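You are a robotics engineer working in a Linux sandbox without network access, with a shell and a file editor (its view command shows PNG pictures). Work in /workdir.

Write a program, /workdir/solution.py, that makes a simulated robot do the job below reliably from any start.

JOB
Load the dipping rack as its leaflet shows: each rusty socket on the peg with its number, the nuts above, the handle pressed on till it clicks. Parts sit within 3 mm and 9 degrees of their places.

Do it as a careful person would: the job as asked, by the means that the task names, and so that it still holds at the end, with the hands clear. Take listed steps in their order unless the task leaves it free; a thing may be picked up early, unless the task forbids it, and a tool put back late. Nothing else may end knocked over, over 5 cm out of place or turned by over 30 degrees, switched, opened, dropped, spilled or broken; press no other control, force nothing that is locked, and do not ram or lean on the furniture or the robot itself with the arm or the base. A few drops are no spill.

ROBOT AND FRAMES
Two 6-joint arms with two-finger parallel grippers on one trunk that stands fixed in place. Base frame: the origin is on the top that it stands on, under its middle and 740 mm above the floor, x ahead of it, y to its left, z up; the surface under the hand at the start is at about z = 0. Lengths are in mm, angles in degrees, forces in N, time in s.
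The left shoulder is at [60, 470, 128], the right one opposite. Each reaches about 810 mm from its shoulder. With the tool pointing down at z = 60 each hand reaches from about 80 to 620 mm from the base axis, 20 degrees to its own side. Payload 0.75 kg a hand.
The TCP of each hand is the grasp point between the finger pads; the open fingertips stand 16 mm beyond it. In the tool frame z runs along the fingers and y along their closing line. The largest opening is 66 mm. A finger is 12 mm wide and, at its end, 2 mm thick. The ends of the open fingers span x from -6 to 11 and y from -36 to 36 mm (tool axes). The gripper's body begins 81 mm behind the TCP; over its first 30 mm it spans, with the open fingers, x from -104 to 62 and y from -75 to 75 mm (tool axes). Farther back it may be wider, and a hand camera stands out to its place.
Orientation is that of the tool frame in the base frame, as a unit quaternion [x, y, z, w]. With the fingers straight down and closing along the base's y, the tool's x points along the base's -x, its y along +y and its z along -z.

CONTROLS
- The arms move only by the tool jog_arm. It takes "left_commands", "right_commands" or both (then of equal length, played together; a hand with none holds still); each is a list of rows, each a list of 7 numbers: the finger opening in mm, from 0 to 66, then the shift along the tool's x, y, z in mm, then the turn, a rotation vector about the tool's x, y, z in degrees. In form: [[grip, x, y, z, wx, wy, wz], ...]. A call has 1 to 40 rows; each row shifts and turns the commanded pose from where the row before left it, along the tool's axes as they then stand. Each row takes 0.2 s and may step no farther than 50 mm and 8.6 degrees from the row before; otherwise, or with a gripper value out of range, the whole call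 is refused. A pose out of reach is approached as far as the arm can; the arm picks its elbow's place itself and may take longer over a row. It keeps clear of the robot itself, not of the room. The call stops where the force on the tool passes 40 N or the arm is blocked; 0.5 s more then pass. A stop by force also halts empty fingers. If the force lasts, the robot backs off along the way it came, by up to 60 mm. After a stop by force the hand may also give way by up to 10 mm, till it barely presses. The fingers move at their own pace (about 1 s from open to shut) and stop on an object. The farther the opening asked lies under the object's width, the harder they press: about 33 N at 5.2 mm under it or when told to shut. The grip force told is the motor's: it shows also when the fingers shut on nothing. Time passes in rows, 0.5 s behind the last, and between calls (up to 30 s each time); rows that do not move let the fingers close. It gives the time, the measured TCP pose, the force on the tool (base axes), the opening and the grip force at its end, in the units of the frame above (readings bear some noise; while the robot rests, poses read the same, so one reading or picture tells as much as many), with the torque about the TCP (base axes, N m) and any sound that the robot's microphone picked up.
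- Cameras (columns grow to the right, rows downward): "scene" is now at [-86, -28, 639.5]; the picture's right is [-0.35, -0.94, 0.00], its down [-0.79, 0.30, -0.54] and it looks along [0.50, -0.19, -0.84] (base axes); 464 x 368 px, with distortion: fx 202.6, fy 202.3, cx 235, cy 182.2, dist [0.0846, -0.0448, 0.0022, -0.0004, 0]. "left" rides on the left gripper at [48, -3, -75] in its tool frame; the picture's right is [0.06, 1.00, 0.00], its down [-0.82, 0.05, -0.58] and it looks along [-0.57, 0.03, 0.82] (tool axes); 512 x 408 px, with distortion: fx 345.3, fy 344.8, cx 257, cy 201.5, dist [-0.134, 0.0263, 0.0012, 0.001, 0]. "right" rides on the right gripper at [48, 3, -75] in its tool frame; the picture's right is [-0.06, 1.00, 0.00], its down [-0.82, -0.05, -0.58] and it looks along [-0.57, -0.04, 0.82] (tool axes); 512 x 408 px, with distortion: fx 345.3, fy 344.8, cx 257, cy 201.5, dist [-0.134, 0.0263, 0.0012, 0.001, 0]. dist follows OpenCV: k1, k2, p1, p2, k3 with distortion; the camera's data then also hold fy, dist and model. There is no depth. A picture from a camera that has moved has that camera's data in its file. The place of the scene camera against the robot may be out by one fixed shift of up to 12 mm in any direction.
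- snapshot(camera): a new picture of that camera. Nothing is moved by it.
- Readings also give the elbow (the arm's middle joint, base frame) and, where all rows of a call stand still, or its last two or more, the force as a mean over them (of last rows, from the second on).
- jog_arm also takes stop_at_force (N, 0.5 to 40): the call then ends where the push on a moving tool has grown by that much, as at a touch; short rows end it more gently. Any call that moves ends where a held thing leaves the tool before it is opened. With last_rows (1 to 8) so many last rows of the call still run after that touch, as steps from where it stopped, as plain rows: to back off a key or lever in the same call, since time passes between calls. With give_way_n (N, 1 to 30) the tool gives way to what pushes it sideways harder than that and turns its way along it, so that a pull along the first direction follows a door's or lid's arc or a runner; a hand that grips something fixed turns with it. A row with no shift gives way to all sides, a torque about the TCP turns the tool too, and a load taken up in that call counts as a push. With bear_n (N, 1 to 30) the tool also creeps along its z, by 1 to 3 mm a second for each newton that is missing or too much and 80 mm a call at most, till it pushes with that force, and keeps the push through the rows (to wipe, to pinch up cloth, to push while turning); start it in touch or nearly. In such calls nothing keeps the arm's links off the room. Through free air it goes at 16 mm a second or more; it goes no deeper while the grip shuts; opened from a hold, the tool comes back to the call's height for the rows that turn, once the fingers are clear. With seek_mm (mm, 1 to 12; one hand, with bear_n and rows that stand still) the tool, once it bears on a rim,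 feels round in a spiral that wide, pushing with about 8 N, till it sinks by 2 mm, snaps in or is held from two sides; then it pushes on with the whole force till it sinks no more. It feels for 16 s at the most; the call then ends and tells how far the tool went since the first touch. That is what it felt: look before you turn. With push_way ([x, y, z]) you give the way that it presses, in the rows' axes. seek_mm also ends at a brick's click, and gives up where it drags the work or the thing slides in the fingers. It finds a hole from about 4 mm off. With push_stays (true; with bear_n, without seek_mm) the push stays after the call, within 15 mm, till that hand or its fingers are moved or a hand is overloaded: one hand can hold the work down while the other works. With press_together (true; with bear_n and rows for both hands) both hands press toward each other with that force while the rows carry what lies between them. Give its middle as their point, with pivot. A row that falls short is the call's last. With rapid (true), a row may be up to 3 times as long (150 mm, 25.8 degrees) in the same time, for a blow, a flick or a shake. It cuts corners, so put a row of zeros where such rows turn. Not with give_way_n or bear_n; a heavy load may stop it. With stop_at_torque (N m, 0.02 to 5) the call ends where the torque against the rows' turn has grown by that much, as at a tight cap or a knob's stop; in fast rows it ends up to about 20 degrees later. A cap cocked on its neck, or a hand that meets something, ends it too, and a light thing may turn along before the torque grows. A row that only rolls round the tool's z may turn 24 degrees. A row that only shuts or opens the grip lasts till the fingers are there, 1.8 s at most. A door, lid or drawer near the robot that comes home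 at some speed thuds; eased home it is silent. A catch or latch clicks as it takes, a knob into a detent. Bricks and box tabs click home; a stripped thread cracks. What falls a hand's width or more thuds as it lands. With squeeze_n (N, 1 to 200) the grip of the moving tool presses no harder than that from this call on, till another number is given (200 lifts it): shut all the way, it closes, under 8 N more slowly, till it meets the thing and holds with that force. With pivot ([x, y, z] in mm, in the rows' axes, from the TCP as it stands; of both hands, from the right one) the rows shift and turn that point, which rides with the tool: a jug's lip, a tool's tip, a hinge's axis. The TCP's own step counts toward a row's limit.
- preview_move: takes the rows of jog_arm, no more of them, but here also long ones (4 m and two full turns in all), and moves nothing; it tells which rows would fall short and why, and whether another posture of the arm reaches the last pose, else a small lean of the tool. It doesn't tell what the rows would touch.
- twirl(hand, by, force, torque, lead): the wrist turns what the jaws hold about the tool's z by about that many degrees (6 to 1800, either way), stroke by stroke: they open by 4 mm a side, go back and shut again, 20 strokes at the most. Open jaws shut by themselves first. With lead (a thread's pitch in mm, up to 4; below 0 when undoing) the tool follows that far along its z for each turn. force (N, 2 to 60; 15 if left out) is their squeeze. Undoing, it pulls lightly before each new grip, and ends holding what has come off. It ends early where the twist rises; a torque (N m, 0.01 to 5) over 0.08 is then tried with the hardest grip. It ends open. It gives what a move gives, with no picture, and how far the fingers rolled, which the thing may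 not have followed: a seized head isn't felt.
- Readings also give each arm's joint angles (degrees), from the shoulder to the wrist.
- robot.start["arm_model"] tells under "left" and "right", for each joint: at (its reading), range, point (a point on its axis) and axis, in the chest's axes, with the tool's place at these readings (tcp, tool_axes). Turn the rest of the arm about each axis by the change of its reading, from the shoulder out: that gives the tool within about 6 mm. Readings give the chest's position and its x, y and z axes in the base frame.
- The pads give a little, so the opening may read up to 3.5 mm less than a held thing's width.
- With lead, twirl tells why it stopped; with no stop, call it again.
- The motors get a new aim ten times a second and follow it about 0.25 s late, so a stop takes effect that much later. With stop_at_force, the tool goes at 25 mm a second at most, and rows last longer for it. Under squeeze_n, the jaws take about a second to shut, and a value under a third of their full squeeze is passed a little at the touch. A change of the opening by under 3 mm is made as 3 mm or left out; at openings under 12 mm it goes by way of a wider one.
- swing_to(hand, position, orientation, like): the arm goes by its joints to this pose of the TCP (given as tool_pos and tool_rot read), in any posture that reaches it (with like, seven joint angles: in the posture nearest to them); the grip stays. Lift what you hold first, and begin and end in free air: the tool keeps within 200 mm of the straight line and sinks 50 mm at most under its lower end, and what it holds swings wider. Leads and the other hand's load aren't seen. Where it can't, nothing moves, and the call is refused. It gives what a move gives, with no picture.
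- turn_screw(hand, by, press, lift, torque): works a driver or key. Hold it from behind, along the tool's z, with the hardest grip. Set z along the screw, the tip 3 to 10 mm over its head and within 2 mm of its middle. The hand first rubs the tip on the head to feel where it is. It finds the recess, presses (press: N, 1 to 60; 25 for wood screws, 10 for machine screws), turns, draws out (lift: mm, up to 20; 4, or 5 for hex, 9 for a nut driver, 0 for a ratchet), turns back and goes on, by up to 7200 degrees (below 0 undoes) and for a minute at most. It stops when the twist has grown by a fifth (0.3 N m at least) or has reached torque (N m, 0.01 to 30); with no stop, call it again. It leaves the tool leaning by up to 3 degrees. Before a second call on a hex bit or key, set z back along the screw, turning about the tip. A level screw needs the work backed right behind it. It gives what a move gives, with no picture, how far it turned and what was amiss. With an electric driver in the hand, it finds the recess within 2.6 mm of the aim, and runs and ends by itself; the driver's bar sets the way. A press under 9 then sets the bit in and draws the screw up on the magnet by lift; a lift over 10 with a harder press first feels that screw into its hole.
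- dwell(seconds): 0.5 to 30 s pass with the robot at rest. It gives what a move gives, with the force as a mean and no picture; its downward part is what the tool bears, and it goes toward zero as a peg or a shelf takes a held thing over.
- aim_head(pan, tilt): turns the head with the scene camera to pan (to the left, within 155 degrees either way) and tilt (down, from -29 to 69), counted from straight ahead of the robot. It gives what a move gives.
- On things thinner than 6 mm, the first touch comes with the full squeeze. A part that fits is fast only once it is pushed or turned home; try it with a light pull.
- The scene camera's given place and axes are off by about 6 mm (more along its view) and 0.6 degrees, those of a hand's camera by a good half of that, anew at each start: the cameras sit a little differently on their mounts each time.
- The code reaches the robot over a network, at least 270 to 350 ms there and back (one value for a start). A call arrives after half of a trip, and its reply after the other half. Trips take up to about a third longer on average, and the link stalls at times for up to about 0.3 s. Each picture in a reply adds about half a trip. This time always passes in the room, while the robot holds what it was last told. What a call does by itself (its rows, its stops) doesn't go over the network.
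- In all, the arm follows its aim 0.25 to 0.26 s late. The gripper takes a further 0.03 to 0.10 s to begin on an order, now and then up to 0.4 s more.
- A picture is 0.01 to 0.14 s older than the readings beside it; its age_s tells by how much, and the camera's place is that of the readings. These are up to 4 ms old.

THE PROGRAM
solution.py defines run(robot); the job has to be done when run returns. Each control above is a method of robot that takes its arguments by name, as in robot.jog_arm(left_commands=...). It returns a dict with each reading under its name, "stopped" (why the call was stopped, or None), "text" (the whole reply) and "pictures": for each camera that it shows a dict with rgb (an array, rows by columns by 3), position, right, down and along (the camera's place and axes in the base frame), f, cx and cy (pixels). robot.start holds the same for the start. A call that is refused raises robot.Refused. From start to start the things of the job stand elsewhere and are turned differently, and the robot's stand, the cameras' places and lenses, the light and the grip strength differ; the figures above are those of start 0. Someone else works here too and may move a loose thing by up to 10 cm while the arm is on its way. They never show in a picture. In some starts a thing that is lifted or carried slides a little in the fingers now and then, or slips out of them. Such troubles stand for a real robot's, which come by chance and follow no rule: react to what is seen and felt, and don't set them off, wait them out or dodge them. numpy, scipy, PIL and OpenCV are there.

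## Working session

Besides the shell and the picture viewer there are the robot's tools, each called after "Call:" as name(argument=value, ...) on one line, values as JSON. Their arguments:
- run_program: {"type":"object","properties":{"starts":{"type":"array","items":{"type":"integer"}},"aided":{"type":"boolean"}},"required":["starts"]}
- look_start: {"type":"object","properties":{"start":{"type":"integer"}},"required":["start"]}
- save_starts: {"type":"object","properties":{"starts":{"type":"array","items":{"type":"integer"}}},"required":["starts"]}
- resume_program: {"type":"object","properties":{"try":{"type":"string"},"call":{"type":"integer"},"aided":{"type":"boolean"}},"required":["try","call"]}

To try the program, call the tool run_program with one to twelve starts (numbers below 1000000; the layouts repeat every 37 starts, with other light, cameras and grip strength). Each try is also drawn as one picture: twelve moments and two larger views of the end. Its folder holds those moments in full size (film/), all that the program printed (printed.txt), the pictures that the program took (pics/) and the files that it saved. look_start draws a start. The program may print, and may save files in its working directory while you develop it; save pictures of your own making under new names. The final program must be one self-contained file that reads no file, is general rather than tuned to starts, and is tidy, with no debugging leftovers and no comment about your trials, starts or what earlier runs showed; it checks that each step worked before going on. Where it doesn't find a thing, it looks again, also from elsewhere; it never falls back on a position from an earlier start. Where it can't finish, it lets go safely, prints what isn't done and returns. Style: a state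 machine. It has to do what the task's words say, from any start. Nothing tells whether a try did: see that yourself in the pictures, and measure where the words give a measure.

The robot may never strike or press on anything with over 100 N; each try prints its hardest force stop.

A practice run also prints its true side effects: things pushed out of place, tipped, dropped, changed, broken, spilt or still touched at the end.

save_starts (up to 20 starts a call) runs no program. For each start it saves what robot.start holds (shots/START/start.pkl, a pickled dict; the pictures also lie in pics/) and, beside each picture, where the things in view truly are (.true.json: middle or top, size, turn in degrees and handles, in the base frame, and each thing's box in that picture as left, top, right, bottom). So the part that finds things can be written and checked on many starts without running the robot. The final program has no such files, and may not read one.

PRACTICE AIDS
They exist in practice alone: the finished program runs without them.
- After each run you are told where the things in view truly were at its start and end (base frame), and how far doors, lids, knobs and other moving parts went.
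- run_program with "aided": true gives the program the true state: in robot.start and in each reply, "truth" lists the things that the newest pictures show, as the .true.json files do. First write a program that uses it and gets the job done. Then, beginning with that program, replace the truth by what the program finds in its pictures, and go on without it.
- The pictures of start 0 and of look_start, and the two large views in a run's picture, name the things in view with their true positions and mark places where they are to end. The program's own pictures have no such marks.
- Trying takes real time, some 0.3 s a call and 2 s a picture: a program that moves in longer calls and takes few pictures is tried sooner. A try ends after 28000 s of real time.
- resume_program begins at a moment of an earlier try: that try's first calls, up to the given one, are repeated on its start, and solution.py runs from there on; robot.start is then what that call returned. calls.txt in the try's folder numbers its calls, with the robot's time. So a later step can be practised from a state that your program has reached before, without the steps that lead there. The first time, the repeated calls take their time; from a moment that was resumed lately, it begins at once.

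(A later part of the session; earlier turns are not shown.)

```bash
cd /workdir; cat src/c_* src/d_* src/e_*
```

```text
# ---------------------------------------------------------------- pictures

FINGER_OUTLINE = np.array([[-1.3, 0.3, 17.3], [8.6, 0.3, 17.3], [-45, 11.5, -73], [11.3, 49, -43], [-25, 60, -60]])


def told_pose(picture):
    u, _, v = np.linalg.svd(np.array([picture["right"], picture["down"], picture["along"]], float).T)
    return np.array(picture["position"], float), u @ v


def sample(image, pixels):
    grid = pixels.reshape(-1, pixels.shape[-2], 2).astype(np.float32)
    values = cv2.remap(image, grid[..., 0], grid[..., 1], cv2.INTER_CUBIC, borderMode=cv2.BORDER_REPLICATE)
    return values.reshape(pixels.shape[:-1] + image.shape[2:])


class View:
    """A picture with its camera's pose and a mask of what cannot be used in it."""

    def __init__(self, picture, pose):
        self.rgb = picture["rgb"].astype(np.float32)
        self.pose = pose
        self.focal = np.array([picture["f"], picture.get("fy", picture["f"])])
        self.centre = np.array([picture["cx"], picture["cy"]])
        self.dist = np.array(picture.get("dist", np.zeros(5)), float)
        self.q = self.tool = None
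        self.uncover()

    def uncover(self):
        self.hidden = np.ones(self.rgb.shape[:2], np.uint8)
        self.hidden[3:-3, 3:-3] = 0

    def project(self, points):
        X = (points - self.pose[0]) @ self.pose[1]
        depth = np.maximum(X[..., 2], 1.0)
        x, y = X[..., 0] / depth, X[..., 1] / depth
        k1, k2, p1, p2, k3 = self.dist
        r2 = np.minimum(x * x + y * y, 2.0)
        gain = 1 + r2 * (k1 + r2 * (k2 + r2 * k3))
        return np.stack([x * gain + 2 * p1 * x * y + p2 * (r2 + 2 * x * x),
                         y * gain + 2 * p2 * x * y + p1 * (r2 + 2 * y * y)], -1) * self.focal + self.centre

    def on_plane(self, pixels, z):
        K = np.array([[self.focal[0], 0, self.centre[0]], [0, self.focal[1], self.centre[1]], [0, 0, 1]])
        flat = cv2.undistortPoints(np.asarray(pixels, float).reshape(-1, 1, 2), K, self.dist)[:, 0]
        rays = np.c_[flat, np.ones(len(flat))] @ self.pose[1].T
        return self.pose[0] + rays * ((z - self.pose[0][2]) / rays[:, 2:])

    def shows(self, pixels):
        height, width = self.hidden.shape
        u = np.clip(np.round(pixels[..., 0]), 0, width - 1).astype(int)
        v = np.clip(np.round(pixels[..., 1]), 0, height - 1).astype(int)
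        return self.hidden[v, u] == 0

    def cover(self, pixels, grow):
        hull = cv2.convexHull(np.clip(pixels, -3000, 3000).round().astype(np.int32))
        cv2.fillConvexPoly(self.hidden, hull, 1)
        cv2.polylines(self.hidden, [hull], True, 1, grow)

    def hide(self, pieces, grow=5):
        self.hidden = self.hidden.copy()
        for points in pieces:
            ahead = (points - self.pose[0]) @ self.pose[1][:, 2] > 10
            if ahead.any():
                self.cover(self.project(points[ahead]), grow)

    def hide_fingers(self, gap):
        for side in (1, -1):
            X = apply(invert(self.pose), apply(self.tool, (FINGER_OUTLINE + [0, gap / 2, 0]) * [1, side, 1]))
            self.cover(X[:, :2] / X[:, 2:] * self.focal * 0.98 + self.centre, 13)


@dataclass
class Edges:
    """Points on a thing's edges, in its own frame, with the way along and the way out at each.

    A sense of 1 is an edge that gets brighter outwards, -1 darker, 0 a thin dark line and 2 any change.
    """
    points: np.ndarray
    along: np.ndarray
    out: np.ndarray
    sense: np.ndarray

    @staticmethod
    def of(points, along, out, sense):
        return Edges(points, np.broadcast_to(along, points.shape), np.broadcast_to(out, points.shape),
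                     np.full(len(points), sense))

    @staticmethod
    def join(pieces):
        return Edges(*(np.concatenate(field) for field in zip(*(vars(e).values() for e in pieces))))

    def only(self, keep):
        return Edges(*(field[keep] for field in vars(self).values()))

    def moved(self, pose):
        return Edges(apply(pose, self.points), self.along @ pose[1].T, self.out @ pose[1].T, self.sense)

    def in_picture(self, view, pose):
        """Pixels of the points, and the unit normals there."""
        pixels = view.project(apply(pose, self.points))
        along = view.project(apply(pose, self.points + 0.1 * self.along)) - pixels
        out = view.project(apply(pose, self.points + 0.1 * self.out)) - pixels
        normals = along[:, ::-1] * [1, -1] / (norm(along)[:, None] + 1e-9)
        return pixels, normals * np.sign((normals * out).sum(1))[:, None]


def circle(centre, radius, sense, count=48):
    angles = np.arange(count) * 360 / count
    return Edges.of(centre + polar(radius, angles), polar(1, angles + 90), polar(1, angles), sense)


def edge_strength(view, shade, edges, pixels, normals, offsets):
    """How well each offset along each normal looks like the edge; the offsets are half a pixel apart."""
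    spread = np.arange(offsets[0] - 2, offsets[-1] + 2.1, 0.5)
    colours = sample(view.rgb, pixels[:, None] + spread[:, None] * normals[:, None])
    values = colours @ np.asarray(shade, np.float32)
    sense = edges.sense[:, None]
    line = (values[:, 8:] + values[:, :-8]) / 2 - values[:, 4:-4]
    change = norm(colours[:, 6:-2] - colours[:, 2:-6]) / 1.5
    return np.select([sense == 0, sense == 2], [line, change], sense * (values[:, 6:-2] - values[:, 2:-6]))


def find_edges(view, shade, edges, pose, reach):
    """The nearest strong edge to each point: its pixel, normal and strength, and whether it is in view."""
    pixels, normals = edges.in_picture(view, pose)
    offsets = np.arange(-reach, reach + 0.1, 0.5)
    strength = edge_strength(view, shade, edges, pixels, normals, offsets)
    a, b, c = strength[:, :-2], strength[:, 1:-1], strength[:, 2:]
    peaks = np.where((b >= a) & (b >= c), b, 0)
    best = (peaks * np.exp(-0.5 * (offsets[1:-1] / reach) ** 2)).argmax(1)
    a, b, c, peaks = (v[np.arange(len(best)), best] for v in (a, b, c, peaks))
    offset = offsets[best + 1] + 0.25 * np.clip((a - c) / np.minimum(a - 2 * b + c, -1e-6), -1, 1)
    found = pixels + offset[:, None] * normals
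    shown = view.shows(pixels)
    return found, normals, peaks * shown * view.shows(found), shown


@dataclass
class Fit:
    pose: tuple
    match: float
    seen: float


def fit_edges(views, shape, shade, pose, spread, reaches=(5, 3, 2, 2)):
    """Fits a pose to the edges in some views; spread is how far each of its six values may be off.

    shape gives the edges for an eye's position. The match is the share of the points in view that lie
    on an edge, and seen the share in view.
    """
    step = np.zeros(6)
    for reach in reaches:
        now = nudged(pose, step)
        shapes = [shape(apply(invert(now), view.pose[0])) for view in views]
        results = [find_edges(view, shade, edges, now, reach) for view, edges in zip(views, shapes)]
        found, normals, strength, shown = (np.concatenate(field) for field in zip(*results))

        def misses(x):
            moved = nudged(pose, x)
            pixels = np.concatenate([v.project(apply(moved, e.points)) for v, e in zip(views, shapes)])
            return ((pixels - found) * normals).sum(1)

        trust = np.clip((strength - 4) / 20, 0, 1)
        for _ in range(3):
            miss, J = jacobian(misses, step)
            weight = trust / (1 + (miss / (0.3 * reach)) ** 2)
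            prior = np.asarray(spread, float) ** -2
            step = step - np.linalg.solve(J.T @ (J * weight[:, None]) + np.diag(prior),
                                          J.T @ (weight * miss) + prior * step)
    hits = np.clip((strength - 4) / 6, 0, 1) * np.exp(-0.5 * (misses(step) / 0.9) ** 2)
    return Fit(nudged(pose, step), hits.sum() / max(shown.sum(), 1), shown.mean())


# ---------------------------------------------------------------- the rack's plates

BASE_RADIUS, BASE_TOP = 80.0, 11.0
PEG_CIRCLE, PEG_ANGLES = 48.0, 30.0 + 60 * np.arange(6)
RINGS = {24: 17.43, 22: 15.81, 19: 14.5, 17: 12.93, 14: 11.5, 12: 9.95}
HOLES = np.concatenate([polar(radius, 60.0 * np.arange(6)) for radius in (30, 46, 62)])
GREY = (1 / 3, 1 / 3, 1 / 3)


def base_edges(numbers=()):
    """Holes and rim of the base's top, and the rings round the pegs if their numbers are known."""
    return Edges.join([circle(hole, 3.05, 1, 12) for hole in HOLES]
                      + [circle(np.zeros(3), BASE_RADIUS, -1, 120)]
                      + [circle(polar(PEG_CIRCLE, a), RINGS[n], 0, 32) for a, n in zip(PEG_ANGLES, numbers)])


def match_holes(view, centre, span):
    """Pose of a plate's top from its pattern of holes, searched for around a centre."""
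    rim = 66
    axis = np.arange(-span - rim, span + rim + 1.0)
    pixels = view.project(centre + np.stack([*np.meshgrid(axis, axis, indexing="ij"), np.zeros((len(axis),) * 2)], -1))
    flat = cv2.GaussianBlur(sample(np.log(view.rgb.mean(2) + 15), pixels), (0, 0), 1.3)
    around = np.min([np.roll(flat, tuple(p[:2].round().astype(int)), (0, 1))
                     for p in polar(5.5, 30.0 * np.arange(12))], 0)
    depth = (around - flat) * view.shows(pixels)
    peaks = (depth == cv2.dilate(depth, np.ones((7, 7)))) & (depth > 0.15)
    if peaks.sum() < 6:
        return None
    near = np.exp(-0.5 * (cv2.distanceTransform((~peaks).astype(np.uint8), cv2.DIST_L2, 3) / 3) ** 2)
    yaws = np.arange(-30, 30, 3)
    votes = np.array([sum(near[u:u + 2 * span + 1, v:v + 2 * span + 1]
                          for u, v, _ in (HOLES @ rz(yaw).T).round().astype(int) + rim) for yaw in yaws])
    k, u, v = np.unravel_index(votes.argmax(), votes.shape)
    first = (centre + [u - span, v - span, 0], rz(yaws[k]))
    spots, step = pixels[peaks], np.zeros(6)
    scale = view.focal[0] / norm(centre - view.pose[0])
    for tolerance in (6, 5, 3, 2):
        distance = norm(spots[:, None] - view.project(apply(nudged(first, step), HOLES)))
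        close = distance.min(1) < tolerance * scale
        holes = HOLES[distance.argmin(1)[close]]
        step = minimise(lambda x: np.r_[(view.project(apply(nudged(first, x), holes)) - spots[close]).ravel(),
                                        x * [0.03, 0.03, 0.03, 0.3, 0.3, 0.3]], step, 2)
    return nudged(first, step) if close.sum() >= 7 else None


def ring_strengths(view, pose):
    """For each peg, how clearly the ring of each socket number shows round it."""
    table = np.zeros((6, 6))
    for i, angle in enumerate(PEG_ANGLES):
        for j, radius in enumerate(RINGS.values()):
            ring = circle(polar(PEG_CIRCLE, angle), radius, 0, 32)
            pixels, normals = ring.in_picture(view, pose)
            strength = edge_strength(view, GREY, ring, pixels, normals, [0.0])[:, 0]
            table[i, j] = (strength * view.shows(pixels)).mean()
    return table


# ---------------------------------------------------------------- the parts' shapes

def ring(across, z, sides=48):
    """Corners of a regular polygon with a flat towards x, or of a circle."""
    radius = across / 2 / (np.cos(np.pi / sides) if sides < 12 else 1)
    return polar(radius, (np.arange(sides) + 0.5) * 360 / sides, z)


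def prism(across, low, high, sides=48):
    return np.r_[ring(across, low, sides), ring(across, high, sides)]


def rounded_box(size, radius, z):
    ball = np.concatenate([polar(np.cos(a), np.arange(0, 360, 22.5), np.sin(a))
                           for a in np.radians(np.arange(-90, 91, 22.5))])
    corners = np.array([[i, j, k] for i in (-1, 1) for j in (-1, 1) for k in (-1, 1)]) * (np.divide(size, 2) - radius)
    return np.concatenate([c + radius * ball[(ball * c >= -1e-9).all(1)] for c in corners]) + z * UP


def trace(corners, inside, sense, spacing=1.2):
    """Edges along a closed line of corners, with a point that lies within it."""
    ways = np.roll(corners, -1, 0) - corners
    ends = np.cumsum(norm(ways))
    count = int(np.clip(ends[-1] / spacing, 12, 120))
    marks = (np.arange(count) + 0.5) * ends[-1] / count
    k = np.searchsorted(ends, marks)
    along = ways[k] / norm(ways[k])[:, None]
    points = corners[k] + ways[k] - along * (ends[k] - marks)[:, None]
    return Edges.of(points, along, (points - inside) / norm(points - inside)[:, None], sense)


@dataclass(eq=False)
class Kind:
    """A part's shape, standing on its origin: convex pieces, and the openings in its top and its foot."""
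    name: str
    colour: str
    width: float
    height: float
    pieces: list
    top: list
    foot: list
    period: float
    grip_height: float
    number: int = 0

    def __post_init__(self):
        self.points = np.concatenate(self.pieces)
        self.middle = UP * self.height / 2

    def edges(self, eye):
        """The outline and the openings that show from an eye's position."""
        axes = np.linalg.svd((self.middle - eye)[None])[2]

        def flat(points):
            X = (points - eye) @ axes.T
            return (1000 * X[:, 1:] / X[:, :1]).astype(np.float32)

        hulls = [piece[cv2.convexHull(flat(piece), returnPoints=False)[:, 0]] for piece in self.pieces]
        found = []
        for hull in hulls:
            edges = trace(hull, hull.mean(0), 2)
            for other in (flat(h) for h in hulls if h is not hull):
                edges = edges.only(np.array([cv2.pointPolygonTest(other, p.tolist(), False) < 0
                                             for p in flat(edges.points)], bool))
            found.append(edges)
        slope = 0.25 * norm(eye[:2])
        openings = self.top if eye[2] - self.height > slope else self.foot if -eye[2] > slope else []
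        return Edges.join(found + [trace(corners, corners.mean(0), 2) for corners in openings])


def socket(number, width, height):
    return Kind(f"socket {number}", "rust", width, height, [prism(width, 0, height)],
                [ring(number + 0.3, height, 6)], [ring(9.7, 0, 4)], 60, 17, number)


def sleeve(name, colour, width, height, bore, sides=48):
    return Kind(name, colour, width, height, [prism(width, 0, height, sides)],
                [ring(bore, height)], [ring(bore, 0)], 60 if sides == 6 else 0, height / 2)


DECK_RADIUS, DECK_TOP = 68.0, 5.0
HANDLE_LEAN = 103.0
SOCKETS = [socket(24, 32.9, 35.7), socket(22, 29.9, 32.6), socket(19, 26.3, 30.4),
           socket(17, 23.6, 28.4), socket(14, 20.4, 26.4), socket(12, 17.6, 24.5)]
TUBE = sleeve("tube", "grey", 22, 44, 14.6)
NUT = sleeve("nut", "rust", 23.9, 12.7, 13.9, 6)
COLLAR = sleeve("collar", "black", 24, 13, 14.6)
DECK = Kind("deck", "blue", 26, 25, [prism(2 * DECK_RADIUS, 0, DECK_TOP, 120), prism(26, DECK_TOP, 25)]
            + [prism(12, DECK_TOP, 20, 16) + polar(PEG_CIRCLE, angle) for angle in PEG_ANGLES],
            [ring(12.6, 25, 6) @ rz(30)] + [ring(6.1, DECK_TOP, 24) + hole for hole in HOLES], [], 60, 14)
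HANDLE = Kind("handle", "orange", 24, 34,
              [np.r_[prism(24.2, 0, 16), ring(16, 22)], rounded_box((56, 16, 14), 4, 26.8)], [], [ring(8.4, 0)], 180, 8)
HANDLE_BAR = (56.0, 27.0)
KINDS = [TUBE, *SOCKETS, DECK, NUT, COLLAR, HANDLE]


@dataclass(eq=False)
class Part:
    kind: Kind
    pose: tuple
    distance: float = np.inf

    def middle(self):
        return apply(self.pose, self.kind.middle)

    def pieces(self):
        return [apply(self.pose, piece) for piece in self.kind.pieces]
```

```bash
cd /workdir; cat src/f_* src/g_*
```

```text
# ---------------------------------------------------------------- finding parts in a picture

TONES = {"table": (0, 0, 0), "shade": (0.02, -0.02, -0.6), "white": (-0.13, 0.22, 0.15),
         "rust": (0.26, -0.01, -1.1), "grey": (-0.15, 0.26, -0.6), "black": (-0.09, 0.18, -1.35),
         "orange": (0.52, -0.55, -0.4), "blue": (-0.59, 0.75, -0.6)}
BLOBS = {"rust": ("rust",), "grey": ("grey", "black"), "black": ("grey", "black"),
         "orange": ("orange",), "blue": ("blue",)}
ON_TABLE = (8, 8, 1, 0.2, 0.2, 15)
SIGHT = 420.0
HELD_MATCH = 0.7
PAD = np.array([3.0, 0.0, 11.0])


def tones(view):
    """Redness, blueness and brightness of each pixel, as logarithms."""
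    return np.log(cv2.GaussianBlur(view.rgb, (0, 0), 1) + 8) @ np.float32([[1, 0, 0], [-1, -1, 1], [0, 1, 0]])


def colour_names(view, tint):
    """The name of each pixel's colour, judged against the table's tint."""
    values = tones(view)
    table = (norm(values[..., :2] - tint) < 0.08) & (view.hidden == 0)
    values -= np.float32([*tint, np.median(values[table, 2]) if table.sum() > 500 else np.log(150)])
    distances = [norm((values - np.float32(tone)) * np.float32([1, 1, 0.3])) for tone in TONES.values()]
    return np.where(view.hidden == 0, np.array(list(TONES))[np.argmin(distances, 0)], "hidden")


def resting_turns(kind):
    """The ways in which a part can lie on the table."""
    upright = [rz(yaw) for yaw in np.arange(0, kind.period or 1, 10)]
    if kind is DECK:
        return upright
    lying = rx(HANDLE_LEAN if kind is HANDLE else 90)
    return upright + [rz(yaw) @ lying for yaw in range(0, 360 if kind.number or kind is HANDLE else 180, 10)]


def rested(kind, R, middle):
    """Pose of a part that rests on the table, turned by R, under its middle."""
    return np.r_[(middle - R @ kind.middle)[:2], -(kind.points @ R[2]).min()], R


def hull_of(pixels):
    return cv2.convexHull(pixels.astype(np.float32))


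def hull_centre(hull):
    moments = cv2.moments(hull)
    return np.array([moments["m10"], moments["m01"]]) / max(moments["m00"], 1e-6)


def overlap(view, kind, R, blob):
    """How well the part, turned by R and put where the blob is, covers it; and that pose."""
    height = kind.middle @ R[2] - (kind.points @ R[2]).min()
    middle = target = view.on_plane(hull_centre(blob), height)[0]
    for _ in range(2):
        pose = rested(kind, R, middle)
        hull = hull_of(view.project(apply(pose, kind.points)))
        middle = middle + target - view.on_plane(hull_centre(hull), height)[0]
    shared = cv2.intersectConvexConvex(hull, blob)[0]
    return shared / (cv2.contourArea(hull) + cv2.contourArea(blob) - shared), pose


def fit_resting(view, kind, pose, reaches=(4, 3, 2, 2)):
    """Fits a part that rests on the table to the edges round a first guess."""
    stand = (pose[0] * [1, 1, 0], np.eye(3))
    within = compose(invert(stand), pose)
    fit = fit_edges([view], lambda eye: kind.edges(apply(invert(within), eye)).moved(within),
                    GREY, stand, ON_TABLE, reaches)
    return Fit(compose(fit.pose, within), fit.match, fit.seen)


def spot_deck(view, blob):
    top = match_holes(view, view.on_plane(hull_centre(blob), DECK_TOP)[0], 40)
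    if top is None:
        return []
    return [(DECK, fit_resting(view, DECK, (top[0] * [1, 1, 0], rz(heading(top[1]))), (6, 4, 3, 2, 2)))]


def spot_small(view, colour, blob):
    guesses = []
    for kind in (k for k in KINDS if k.colour == colour):
        turns = resting_turns(kind)
        if overlap(view, kind, turns[0], blob)[0] < 0.35:
            continue
        covers = [overlap(view, kind, R, blob) for R in turns]
        for upright in (True, False):
            cover, pose = max((c for c in covers if (lean(c[1][1]) < 45) == upright), key=lambda c: c[0])
            guesses.append((cover, kind, pose))
    best = max([cover for cover, _, _ in guesses], default=0)
    fits = []
    for cover, kind, pose in guesses:
        if cover > max(0.62, best - 0.14):
            twists = (0, 15, 30, 45) if kind.number and lean(pose[1]) < 45 else (0,)
            fits += [(kind, fit_resting(view, kind, (pose[0], pose[1] @ rz(twist)))) for twist in twists]
    return fits


def stands_free(names, blob):
    """Whether a blob is wholly in view and has table round much of it."""
    inside = cv2.fillConvexPoly(np.zeros(names.shape, np.uint8), blob.astype(np.int32), 1)
    border = cv2.dilate(inside, np.ones((5, 5))) > 0
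    around = names[(cv2.dilate(inside, np.ones((15, 15))) > 0) & ~border]
    return "hidden" not in names[border] and np.isin(around, ("table", "shade")).mean() > 0.3


def spot(view, names):
    """The parts that a picture shows resting on the table, as pairs of kind and fit."""
    found = []
    for colour, members in BLOBS.items():
        mask = cv2.morphologyEx(np.isin(names, members).astype(np.uint8), cv2.MORPH_OPEN, np.ones((3, 3)))
        mask = cv2.morphologyEx(mask, cv2.MORPH_CLOSE, np.ones((5, 5)))
        for outline in cv2.findContours(mask, cv2.RETR_EXTERNAL, cv2.CHAIN_APPROX_SIMPLE)[0]:
            blob = hull_of(outline[:, 0])
            if cv2.contourArea(blob) < 120:
                continue
            if colour != "blue" and not stands_free(names, blob):
                continue
            place = view.on_plane(hull_centre(blob), 10)[0]
            distance = (place - view.pose[0]) @ view.pose[1][:, 2]
            if not 30 < distance < SIGHT:
                continue
            fits = spot_deck(view, blob) if colour == "blue" else spot_small(view, colour, blob)
            found += [(kind, fit) for kind, fit in fits if fit.seen > (0.45 if kind is DECK else 0.8)]
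    found.sort(key=lambda item: -item[1].match)
    kept = []
    for kind, fit in found:
        middle = apply(fit.pose, kind.middle)
        if fit.match > 0.68 and all(norm((middle - apply(f.pose, k.middle))[:2]) > 17 for k, f in kept):
            kept.append((kind, fit))
    return kept


def turned_like(kind, pose, former):
    """Of the poses that look alike, the one that is turned most nearly like the former."""
    twist = heading(pose[1].T @ former[1])
    return pose[0], pose[1] @ rz(twist - (wrap(twist, kind.period) if kind.period else 0))


def table_tint(view, centre):
    """Redness and blueness of the table round the base."""
    pixels = view.project(centre * [1, 1, 0] + polar(BASE_RADIUS + 25, np.arange(0, 360, 3.0)))
    return np.median(sample(tones(view), pixels)[view.shows(pixels), :2], 0)


def by_label(view, kind, pose):
    """A socket's pose turned to its square drive, which has a flat under each of its two labels."""
    if not kind.number:
        return pose
    facing = bearing(apply(invert(pose), view.pose[0]))
    angles = facing + np.arange(-66, 67, 2.0)
    wall = np.stack([polar(kind.width / 2, angles, z) for z in np.linspace(0.25, 0.75, 14) * kind.height])
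    blue = sample(view.rgb, view.project(apply(pose, wall)))[..., 2]
    white = (blue > 1.7 * np.median(blue) + 30).mean(0)
    corners = np.array([30.0, 90.0, 150.0])
    marks = [white[abs(wrap(angles - corner, 180)) < 24].sum() for corner in corners]
    label = corners[np.argmax(marks if max(marks) > 0.7 else abs(wrap(corners - facing, 180)))]
    return pose[0], pose[1] @ rz(label - 90)


def fit_held(view, kind, hold):
    """Fits a part between the fingers; hold is its last known pose in the tool's frame."""
    pads = (np.array([PAD[0], 0, PAD[2]]), np.eye(3))

    def fit_from(guess, spread, reaches):
        within = compose(invert(pads), guess)
        fit = fit_edges([view], lambda eye: kind.edges(apply(invert(within), eye)).moved(within),
                        GREY, compose(view.tool, pads), spread, reaches)
        return Fit(compose(invert(view.tool), compose(fit.pose, within)), fit.match, fit.seen)

    if kind is not DECK:
        view.uncover()
    best = fit_from(hold, (2, 2, 1.5, 1, 2, 4), (8, 5, 3, 2, 2))
    if best.match < HELD_MATCH:
        guesses = [compose((pads[0] + [across, 0, along], ry(pivot)), compose(invert(pads), hold))
                   for pivot in range(-48, 49, 12) for along in (-5, 0, 5, 10) for across in (-4, 0, 4)]
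        rough = sorted((fit_from(g, (3, 2, 3, 1, 8, 6), (10, 5)) for g in guesses), key=lambda f: -f.match)
        fits = [fit_from(f.pose, (3, 2, 3, 1, 8, 6), (8, 5, 3, 2, 2)) for f in rough[:6]]
        best = max([best, *fits], key=lambda f: f.match)
    return best


# ---------------------------------------------------------------- the rack

POST_HEX, POST_TOP = 82.0, 95.0
BASE = prism(2 * BASE_RADIUS, -BASE_TOP, 0)
POST = [prism(14, 0, POST_HEX, 12), prism(8, POST_HEX, POST_TOP, 12)]
CALIBRATION_SPREAD = np.array([3, 3, 3, 0.3, 0.3, 0.3, 1, 0.5, 0.7, 3, 3, 3])


def find_base(picture):
    """The place of the brightest disc of the base's size that a scene picture shows in the work area."""
    view = View(picture, told_pose(picture))
    grid = np.stack(np.meshgrid(np.arange(0, 580, 3.0), np.arange(-480, 250, 3.0), BASE_TOP), -1)[:, :, 0]
    radius = 3 * norm(np.mgrid[-35:36, -35:36].T)
    disc, around = radius < BASE_RADIUS - 2, (radius > BASE_RADIUS) & (radius < BASE_RADIUS + 25)
    contrast = cv2.filter2D(sample(view.rgb, view.project(grid))[..., 2], -1, disc / disc.sum() - around / around.sum())
    inner = np.s_[35:-35, 35:-35]
    return grid[inner].reshape(-1, 3)[contrast[inner].argmax()]


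def cut_off(pieces, z):
    """What stands higher than z of some pieces."""
    return [np.c_[points[:, :2], np.maximum(points[:, 2], z)] for points in pieces if points[:, 2].max() > z + 1]


class Rack:
    """Where the rack stands and what is on it, and the calibration of both arms against its base.

    The rack's frame lies in the middle of the base's top. Once the deck is on, it turns with the deck.
    """

    def __init__(self, arms, centre):
        self.arms = arms
        self.pose = (centre, np.eye(3))
        self.sightings = []
        self.rings = np.zeros((6, 6))
        self.load = []
        self.twist = 0.0

    def numbers(self):
        """The socket number at each peg."""
        return [list(RINGS)[j] for j in linear_sum_assignment(self.rings, maximize=True)[1]]

    def loaded_pieces(self):
        return [piece for part in self.load for piece in part.pieces()]

    def pieces(self):
        return [apply(self.pose, piece) for piece in [BASE, *POST, *self.loaded_pieces()]]

    def sight(self, arm, view):
        """Adds a picture of the empty base to the calibration; tells whether it showed the base."""
        pose = match_holes(view, self.pose[0], 45)
        if pose is None:
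            return False
        pose = (pose[0], pose[1] @ rz(-60 * round((heading(pose[1]) - heading(self.pose[1])) / 60)))
        fit = fit_edges([view], lambda eye: base_edges(), GREY, pose, [30] * 3 + [10] * 3, (4, 3, 2))
        if fit.match < 0.5 or fit.seen < 0.45:
            return False
        self.rings += ring_strengths(view, fit.pose)
        edges = base_edges(self.numbers())
        fit = fit_edges([view], lambda eye: edges, GREY, fit.pose, [30] * 3 + [10] * 3, (2, 2))
        self.sightings.append((arm, view.q, compose(invert(view.pose), fit.pose)))
        self.calibrate()
        return True

    def calibrate(self):
        """Fits the base's pose and the arms' errors to all sightings; returns the share that disagree."""
        def misses(x):
            values = dict(zip(self.arms, x[4:].reshape(2, 12)))
            poses = [compose(arm.camera(q, values[arm]), seen) for arm, q, seen in self.sightings]
            return np.array([np.r_[(p - x[:3]) / 0.3, np.degrees(cv2.Rodrigues(R @ rz(-x[3]))[0][:, 0]) / 0.1]
                             for p, R in poses])

        x = np.r_[self.pose[0], heading(self.pose[1]), np.ravel([arm.calibration for arm in self.arms])]
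        weights = np.ones((len(self.sightings), 1))
        for _ in range(3):
            x = minimise(lambda v: np.r_[(misses(v) * weights).ravel(), (v[2] - BASE_TOP) / 0.2,
                                         (v[4:].reshape(2, 12) / CALIBRATION_SPREAD).ravel()], x, 1)
            weights = (1 + (misses(x) ** 2).sum(1, keepdims=True) / 20) ** -0.5
        self.pose = (x[:3], rz(x[3]))
        for arm, values in zip(self.arms, x[4:].reshape(2, 12)):
            arm.calibration = values
        return (weights < 0.4).mean()

    def plate(self):
        """The topmost plate: its height in the rack's frame, and its edges."""
        if all(part.kind is not DECK for part in self.load):
            return 0.0, base_edges(self.numbers())
        z = TUBE.height + DECK_TOP
        return z, Edges.join([circle(hole + UP * z, 3.05, 2, 12) for hole in HOLES]
                             + [circle(UP * z, DECK_RADIUS, 2, 120)])

    def measure(self, view, guess, z, edges, spread=(6, 6, 1, 0.2, 0.2, 4)):
        """Fits the rack to the edges of its plate at height z, where nothing hides them."""
        level = (np.r_[guess[0][:2], BASE_TOP], rz(heading(guess[1])))
        view = copy(view)
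        view.hide([apply(level, points) for points in cut_off(POST + self.loaded_pieces(), z)], 7)
        return fit_edges([view], lambda eye: edges, GREY, level, spread, (9, 6, 4, 2, 2))

    def follow(self, view):
        """Updates the rack's pose from a picture of its topmost plate; tells whether it was found."""
        z, edges = self.plate()
        fit = self.measure(view, self.pose, z, edges)
        top = None if fit.match > 0.6 and fit.seen > 0.12 else match_holes(view, self.pose[0] + UP * z, 110)
        if top:
            yaws = sorted(heading(top[1]) + 60 * np.arange(6), key=lambda yaw: abs(wrap(yaw - heading(self.pose[1]))))
            fits = [self.measure(view, (top[0], rz(yaw)), z, edges) for yaw in yaws[:1 if z else 6]]
            fit = max(fits, key=lambda f: f.match)
        if fit.match < 0.6 or fit.seen < 0.12:
            return False
        self.pose = fit.pose
        return True

    def gauge_twist(self, view):
        """Measures how far the deck is turned against the base, whose holes a slanting view shows."""
        holes = Edges.join([circle(hole, 3.05, 1, 12) for hole in HOLES])
        fits = [self.measure(view, (self.pose[0], self.pose[1] @ rz(yaw)), 0, holes, (0.3, 0.3, 0.3, 0.1, 0.1, 4))
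                for yaw in (-4, 0, 4)]
        fit = max(fits, key=lambda f: f.match)
        if fit.match < 0.55 or fit.seen < 0.08:
            return False
        self.twist = wrap(heading(self.pose[1]) - heading(fit.pose[1]))
        return True

    def shows_seated(self, view, part):
        """Whether a picture shows a part at its pose in the rack's frame."""
        pose = compose(self.pose, part.pose)
        above = cut_off(POST, part.pose[0][2] + part.kind.height)
        nearer = [p for q in self.load for p in q.pieces() if q.pose[0][2] >= part.pose[0][2]
                  and norm(apply(self.pose, q.middle()) - view.pose[0]) < norm(pose[0] - view.pose[0])
                  and norm(q.pose[0] - part.pose[0]) > 20]
        view = copy(view)
        view.hide([apply(self.pose, points) for points in above + nearer])
        fit = fit_edges([view], part.kind.edges, GREY, pose, (1, 1, 2, 2, 2, 6), (5, 4, 3, 2, 2))
        shift, R = compose(invert(pose), fit.pose)
        return fit.match > 0.55 and abs(shift[2]) < 3.5 and lean(R) < 8
```

```bash
cd /workdir; cat src/h_* src/i_*; cat tmp/rp.py
```

```text
# ---------------------------------------------------------------- what stands on the table

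CELL = 10.0
CELLS = np.stack(np.meshgrid(np.arange(-100, 800, CELL), np.arange(-800, 700, CELL), 0.0, indexing="ij"), -1)[:, :, 0]
OWN_PILLARS = [(0, 0, 25, 700), (60, 470, 60, 300), (60, -470, 60, 300)]
HEAP_SLOPE = 1.7


def block(xs, ys, zs):
    axes = [np.linspace(low, high, int((high - low) / 25) + 2) for low, high in (xs, ys, zs)]
    return np.stack(np.meshgrid(*axes), -1).reshape(-1, 3)


HAND_BODY = np.concatenate([block((-30, 30), (-75, 75), (-111, -81)), block((30, 65), (-22, 22), (-110, -64)),
                            block((-104, -30), (-30, 30), (-135, -99)), block((-40, 40), (-40, 40), (-230, -111))])


@lru_cache(maxsize=None)
def hand_points(gap):
    """Points over the fingers at this opening, and over the gripper's body, in the tool's frame."""
    fingers = [(2.5 + u * min(5 + 0.37 * s, 30), side * (gap / 2 + v * min(2 + 0.38 * s, 30)), FINGERTIP - s)
               for s in range(0, 97, 6) for u in np.linspace(-1, 1, 5) for v in (0, 1) for side in (1, -1)]
    return np.r_[fingers, HAND_BODY]


def pillar(points):
    """The upright cylinder round some points: x, y, radius and top. Wide plates count as lower than they are."""
    centre = (points.min(0) + points.max(0))[:2] / 2
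    radius = norm(points[:, :2] - centre).max()
    return *centre, radius, points[:, 2].max() - (8 if radius > 60 else 0)


class Bench:
    """The loose parts, the rack with what is on it, and a map of where the table is bare."""

    def __init__(self, rack):
        self.rack = rack
        self.parts = []
        self.bare = np.zeros(CELLS.shape[:2], bool)
        self.covered = np.zeros(CELLS.shape[:2], bool)
        self.heaps = np.zeros(CELLS.shape[:2])

    def note(self, view, tint):
        """Takes in a hand camera's picture; returns the loose parts that it shows."""
        view.hide(self.rack.pieces(), 9)
        names = colour_names(view, tint)
        shown = [self.enter(view, kind, fit) for kind, fit in spot(view, names)]
        pixels = view.project(CELLS)
        depth = (CELLS - view.pose[0]) @ view.pose[1][:, 2]
        seen = view.shows(pixels) & (depth > 30) & (depth < SIGHT)
        plain = np.isin(names, ("table", "shade")).astype(np.float32)
        self.parts = [part for part in self.parts if part in shown or not self.is_gone(part, view, plain)]
        table = sample(plain, pixels) > 0.5
        self.bare |= seen & table
        self.covered |= seen & ~table
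        for x, y, radius, _ in self.pillars():
            self.bare |= norm(CELLS[..., :2] - (x, y)) < radius + CELL
        inward = CELL * cv2.distanceTransform((~self.bare).astype(np.uint8), cv2.DIST_L2, 3)
        self.heaps = np.where(self.covered, HEAP_SLOPE * (inward - 2 * CELL), 0)
        return shown

    @staticmethod
    def is_gone(part, view, plain):
        """Whether a picture shows bare table where the part was."""
        points = apply(part.pose, 0.7 * part.kind.points + 0.3 * part.kind.middle)
        depth = (points - view.pose[0]) @ view.pose[1][:, 2]
        return 30 < depth.min() and depth.max() < SIGHT and sample(plain, view.project(points)).mean() > 0.8

    def enter(self, view, kind, fit):
        new = Part(kind, fit.pose)
        new.distance = norm(new.middle() - view.pose[0])
        for part in self.parts:
            if norm((part.middle() - new.middle())[:2]) < 17:
                if new.distance < max(part.distance, 230):
                    part.pose = turned_like(kind, new.pose, part.pose)
                    part.kind, part.distance = kind, new.distance
                return part
        self.parts.append(new)
        return new

    def pillars(self, without=None):
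        pieces = self.rack.pieces() + [p for part in self.parts if part is not without for p in part.pieces()]
        return np.array([pillar(points) for points in pieces])

    def obstacles(self, without=None):
        """A function that tells how far some points stay from each obstacle."""
        pillars, heaps = np.r_[self.pillars(without), OWN_PILLARS], self.heaps

        def room(points):
            near = pillars[norm(pillars[:, :2] - points[:, :2].mean(0)) < pillars[:, 2] + 220]
            apart = np.maximum(norm(points[:, None, :2] - near[:, :2]) - near[:, 2], points[:, 2:] - near[:, 3])
            cell = np.clip(np.round((points - CELLS[0, 0])[:, :2] / CELL).astype(int), 0, np.subtract(heaps.shape, 1))
            under = heaps[cell[:, 0], cell[:, 1]]
            return np.r_[apart.min(0), np.where(under > 0, (points[:, 2] - under) / 2, np.inf).min()]

        return room

    def free_spots(self, radius, without=None):
        """Places on the table with nothing within the radius."""
        free = cv2.distanceTransform(self.bare.astype(np.uint8), cv2.DIST_L2, 3) * CELL > radius
        spots = CELLS[::2, ::2][free[::2, ::2]]
        pillars = self.pillars(without)
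        return spots[(norm(spots[:, None, :2] - pillars[:, :2]) - pillars[:, 2]).min(1) > radius]


# ---------------------------------------------------------------- planning

LIFT = 50.0
PLAY = 16.0
SEAT_PLAY = 6.0
SWEET_RADIUS = 420.0


@dataclass
class Slot:
    """A part's place on the rack, with the heights above it where it meets its close fit and where it is free."""
    kind: Kind
    pose: tuple
    rim: float
    free: float


def leaflet(numbers):
    """The places in the leaflet's order, in the rack's frame."""
    def on_peg(angle, z):
        return polar(PEG_CIRCLE, angle, z), rz(angle)

    def on_post(kind, z, yaw=0):
        return Slot(kind, (UP * z, rz(yaw)), (POST_TOP if kind is HANDLE else POST_HEX) - z, POST_TOP - z)

    peg_of = dict(zip(numbers, PEG_ANGLES))
    deck = TUBE.height
    return [on_post(TUBE, 0),
            *(Slot(kind, on_peg(peg_of[kind.number], 0), 10, 10) for kind in SOCKETS),
            on_post(DECK, deck),
            *(Slot(NUT, on_peg(angle, deck + DECK_TOP), 16, 16) for angle in PEG_ANGLES),
            on_post(COLLAR, deck + DECK.height),
            on_post(HANDLE, POST_HEX, peg_of[12])]


@dataclass
class Grasp:
    """An arm's grip: the part's pose in the tool's frame, its width there and the lean to put it down with."""
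    arm: Arm
    hold: tuple
    width: float
    lean: float = 0.0

    def tool(self, pose):
        return compose(pose, invert(self.hold))

    def gap(self, play):
        return round(min(self.width + play, OPEN))


def facing(R):
    """The way the hand's camera faces."""
    return bearing(R[:, 1]) - 90


def tilt(R):
    return 180 - lean(R)


def backed_off(pose):
    """Where the hand waits, and looks, before it takes hold."""
    return pose[0] - 30 * pose[1][:, 2] + (LIFT - 30) * UP, pose[1]


class Planner:
    """Chooses grips and places for the table as it stands now."""

    def __init__(self, bench, part):
        self.bench, self.part, self.kind = bench, part, part.kind
        self.room = bench.obstacles(part)

    def cost(self, arm, pose, gap, above):
        """How awkward a tool pose is, with the poses above it that lead there; infinite where it can't be had."""
        margin = min(arm.margin(p) for p in (pose, *above))
        if margin < 0 or apply(pose, HAND_BODY)[:, 2].min() < 10:
            return np.inf
        room = self.room(apply(pose, hand_points(gap)))
        if room.min() < 2:
            return np.inf
        return (np.maximum(14 - room, 0) ** 2).sum() / 15 + max(18 - margin, 0) ** 2 / 25

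    def grips(self, pose):
        """Ways to close on the part: the point between the pads, the camera's yaw and the width."""
        kind, (_, R) = self.kind, pose
        if 45 < lean(R) < 135:
            across = R[:, 0] if kind is HANDLE else np.cross(R[:, 2], UP)
            width, height = HANDLE_BAR if kind is HANDLE else (kind.width, kind.height / 2)
            return [(apply(pose, UP * height), bearing(across) + side, width) for side in (-90, 90)]
        yaws = {NUT: range(30, 360, 60), HANDLE: (0, 180)}.get(kind, range(0, 360, 15))
        height = kind.grip_height if lean(R) < 45 else kind.height / 2
        return [(apply(pose, UP * height), bearing(R[:, 0]) + yaw, kind.width) for yaw in yaws]

    def grasps(self, arm, pose, pitches):
        """The grasps that the arm can make, as pairs of cost and grasp, the best first."""
        found = []
        outward = bearing(pose[0] - arm.shoulder)
        for point, yaw, width in self.grips(pose):
            for pitch in pitches:
                R = hand_turn(yaw, pitch)
                tool = (point - R @ PAD, R)
                tool = raised(tool, max(0, 2 - apply(tool, hand_points(30))[:20, 2].min()))
                grasp = Grasp(arm, compose(invert(tool), pose), width)
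                cost = self.cost(arm, tool, grasp.gap(PLAY), (raised(tool, LIFT), backed_off(tool)))
                found.append((cost + abs(pitch) / 4 + (wrap(yaw - outward) / 60) ** 2, grasp))
        return sorted((item for item in found if item[0] < np.inf), key=lambda item: item[0])

    def seat(self, grasp, slot):
        """The best of the slot's equal poses for this grasp, in the rack's frame, after its cost."""
        rack, options = self.bench.rack, []
        for twist in range(0, 360, 90 if self.kind.number else self.kind.period or 20):
            seat = (slot.pose[0], slot.pose[1] @ rz(twist - (rack.twist if self.kind is HANDLE else 0)))
            tool = grasp.tool(compose(rack.pose, seat))
            inward = rack.pose[0] - (tool[0] if norm(seat[0][:2]) > 1 else grasp.arm.shoulder)
            cost = self.cost(grasp.arm, tool, grasp.gap(SEAT_PLAY), [raised(tool, slot.free + 30)])
            options.append((cost + (wrap(facing(tool[1]) - bearing(inward)) / 35) ** 2, seat))
        return min(options, key=lambda option: option[0])

    def play(self, grasp, tool):
        """The widest opening beyond the part's width that leaves as much room outside the fingers as inside."""
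        for play in range(round(PLAY), round(SEAT_PLAY), -2):
            fingers = apply(tool, hand_points(grasp.gap(play)))
            if self.room(fingers[fingers[:, 2] > fingers[:, 2].min() + 3]).min() > play / 2:
                return play
        return SEAT_PLAY

    def direct(self, arm, pose, slot):
        """The best grasp with which the arm can take the part straight to its slot, if any."""
        best = (np.inf, None)
        for cost, grasp in self.grasps(arm, pose, (0, 12, -12)) if lean(pose[1]) < 45 else []:
            if cost < best[0]:
                best = min(best, (cost + self.seat(grasp, slot)[0], grasp), key=lambda item: item[0])
        return best[1] if best[0] < 45 else None

    def rests(self, grasp, near, goal):
        """Poses in which the held part can be put down with the grasp's lean, handy for the goal arm first."""
        axis = grasp.hold[1][:, 2]
        inner = np.degrees(np.arctan2(axis[0], -axis[2]))
        pitch = min((wrap(side * grasp.lean - inner) for side in (1, -1)), key=abs)
        if grasp.lean == 0 and abs(pitch) > 45:
            pitch -= np.sign(pitch) * min(abs(pitch) - 45, 9)
        if abs(pitch) > 58:
            return
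        spots = self.bench.free_spots(norm(self.kind.points[:, :2]).max() + 28, self.part)
        reach = norm((spots - grasp.arm.shoulder)[:, :2])
        order = abs(norm((spots - goal.shoulder)[:, :2]) - SWEET_RADIUS) + norm((spots - near)[:, :2]) / 3
        order += 2 * np.maximum(reach - 540, 0)
        for place in spots[np.argsort(order)][:60]:
            options = []
            for yaw in range(0, 360, 15):
                pose = rested(self.kind, hand_turn(yaw, pitch) @ grasp.hold[1], place)
                tool = grasp.tool(pose)
                cost = self.cost(grasp.arm, tool, grasp.gap(PLAY), (raised(tool, LIFT), backed_off(tool)))
                options.append((cost + (wrap(yaw - bearing(place - grasp.arm.shoulder)) / 90) ** 2, pose))
            yield from (pose for cost, pose in sorted(options, key=lambda option: option[0]) if cost < 20)

    def righting(self, arm, pose, goal):
        """A grasp that turns a part a quarter of the way round towards standing, if any."""
        for cost, grasp in self.grasps(arm, pose, (-40, 42)):
            grasp.lean = 0 if lean(pose[1]) < 135 else 90
            if cost < 30 and next(self.rests(grasp, pose[0], goal), None) is not None:
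                return grasp
        return None

    def handy_rest(self, grasp, near, goal, slot):
        """A resting pose from which the goal arm can go on with the part, if any."""
        for pose in islice(self.rests(grasp, near, goal), 60):
            if self.direct(goal, pose, slot) if grasp.lean < 45 else self.righting(goal, pose, goal):
                return pose
        return None

    def relay(self, arms, pose, goal, slot):
        """A grasp that brings the part, standing or lying as it is, to where the goal arm can go on."""
        options = [item for arm in arms for item in self.grasps(arm, pose, (0, 12, -12, 24, -24, 36, -36))]
        for _, grasp in sorted(options, key=lambda item: item[0])[:20]:
            grasp.lean = lean(pose[1]) if lean(pose[1]) > 45 else 0
            if self.handy_rest(grasp, pose[0], goal, slot) is not None:
                return grasp
        return None


def route(arm, goal, body, room):
    """Joint vectors that take the hand and its load up, over to the goal and down, as low as is safe."""
    def lifted(pose, height, forward):
        up = max(0, height - apply(pose, body)[:, 2].min())
        position = pose[0] + [np.clip(260 - pose[0][0], 0, forward), 0, up]
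        outward = polar(10, bearing(position - arm.shoulder))
        poses = ((position + n * outward, pose[1]) for n in sorted(range(-25, 15), key=abs))
        return next((arm.joints(pose) for pose in poses if arm.margin(pose) >= 0), None)

    def clearance(a, b):
        swept = (apply(arm.tool(q), body) for q in [a, *arm.between(a, b, 15)])
        return min(min(room(points).min(), points[:, 2].min()) for points in swept)

    start, best = arm.tool(), (-np.inf, None)
    for height, forward in product((55, 80, 110, 140, 180, 230), (0, 70, 160)):
        corners = [arm.q, lifted(start, height, 0), lifted(start, height, forward),
                   lifted(goal, height, forward), lifted(goal, height, 0), arm.joints(goal)]
        if any(q is None for q in corners):
            continue
        legs = [clearance(a, b) for a, b in zip(corners, corners[1:])]
        clear = min(legs.pop(2), 4 * min(legs) + 12)
        best = max(best, (clear, corners), key=lambda item: item[0])
        if clear > 22:
            break
    if best[0] < 3:
        raise Trouble(f"the {arm.side} arm has no clear way")
    corners = best[1]
    return [q for a, b in zip(corners, corners[1:]) if abs(b - a).max() > 0.01 for q in (b, b)][:-1]


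"""offline replay of a run: from rp import *; job=replay(run, upto)"""
from trace_ import *
import trace_
class End(BaseException): pass
class Replay:
    class Refused(Exception): pass
    def __init__(s,run,upto=None):
        s.dir=glob.glob(f'/workdir/runs/{run}*')[0]; s.start,s.rec=pickle.load(open(s.dir+'/log.pkl','rb')); s.i=0; s.resume=json.load(open(s.dir+'/resume.json')) if os.path.exists(s.dir+'/resume.json') else None; s.off=s.resume[1] if s.resume else 0; s.upto=upto-s.off if upto else len(s.rec)
        s.files=sorted(f for f in glob.glob(s.dir+'/pics/*.png') if not os.path.basename(f).startswith('000'))
        s.files.sort(key=lambda f:int(os.path.basename(f).split('_')[0])); s.pics={}; k=0
        for i,(n,kw,r) in enumerate(s.rec):
            if isinstance(r,dict):
                for c in r.get('pictures',{}):
                    s.pics[i,c]=s.files[k] if k<len(s.files) else None; k+=1
    def reply(s,i):
        n,kw,r=s.rec[i]
        if isinstance(r,str): raise s.Refused(r)
        r=dict(r); r['pictures']={c:dict(v,rgb=np.array(Image.open(s.pics[i,c]).convert('RGB'))) for c,v in r.get('pictures',{}).items()}
        return r
    def __getattr__(s,name):
        def f(**kw):
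            if s.i>=s.upto or s.rec[s.i][0]!=name: raise End(f'end at {s.i} {name}')
            s.i+=1; return s.reply(s.i-1)
        return f
VIEWS={}
def replay(run,upto=None,quiet=True):
    R=Replay(run,upto); G['robot']=r=Rec2(R); G['on']=not quiet; G['resume']=R.resume
    if not G.get('inst'):
        install(); G['inst']=1; wrap_(Arm,'look',lambda v,a:VIEWS.__setitem__(N(),v))
    try: resumed(*R.resume) if R.resume else sol.run(r)
    except End as e: print(e)
    return G['job']
def replay_from(run,call,upto=None,quiet=True):
    """starts from the state saved at that call"""
    R=Replay(run,upto); R.i=call-R.off; G['robot']=Rec2(R); G['on']=not quiet; G['resume']=(run,call)
    if not G.get('inst'):
        install(); G['inst']=1; wrap_(Arm,'look',lambda v,a:VIEWS.__setitem__(N(),v))
    try: resumed(run,call)
    except End as e: print(e)
    return G['job']
def pics(run,calls,cols=4,sc=.5,f='/workdir/tmp/m.png'):
    R=Replay(run); ims=[]
    for (i,c),p in R.pics.items():
        if i+1+R.off in calls:
            im=cv2.resize(np.array(Image.open(p).convert('RGB'))[::-1,::-1],(int(512*sc),int(408*sc)),interpolation=cv2.INTER_AREA if sc<1 else cv2.INTER_CUBIC); cv2.putText(im,f'{i+1+R.off}{c[0]}',(2,12),0,.45,(255,0,0),1); ims.append(im)
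    cols=min(cols,len(ims)); ims+=[ims[0]*0]*(-len(ims)%cols)
    Image.fromarray(np.vstack([np.hstack(ims[i:i+cols]) for i in range(0,len(ims),cols)])).save(f)
if __name__=='__main__':
    a=sys.argv; calls=eval('['+a[2]+']') if '-' not in a[2] else range(int(a[2].split('-')[0]),int(a[2].split('-')[1])+1)
    pics(a[1],calls,int(a[3]) if len(a)>3 else 4,float(a[4]) if len(a)>4 else .5)
```

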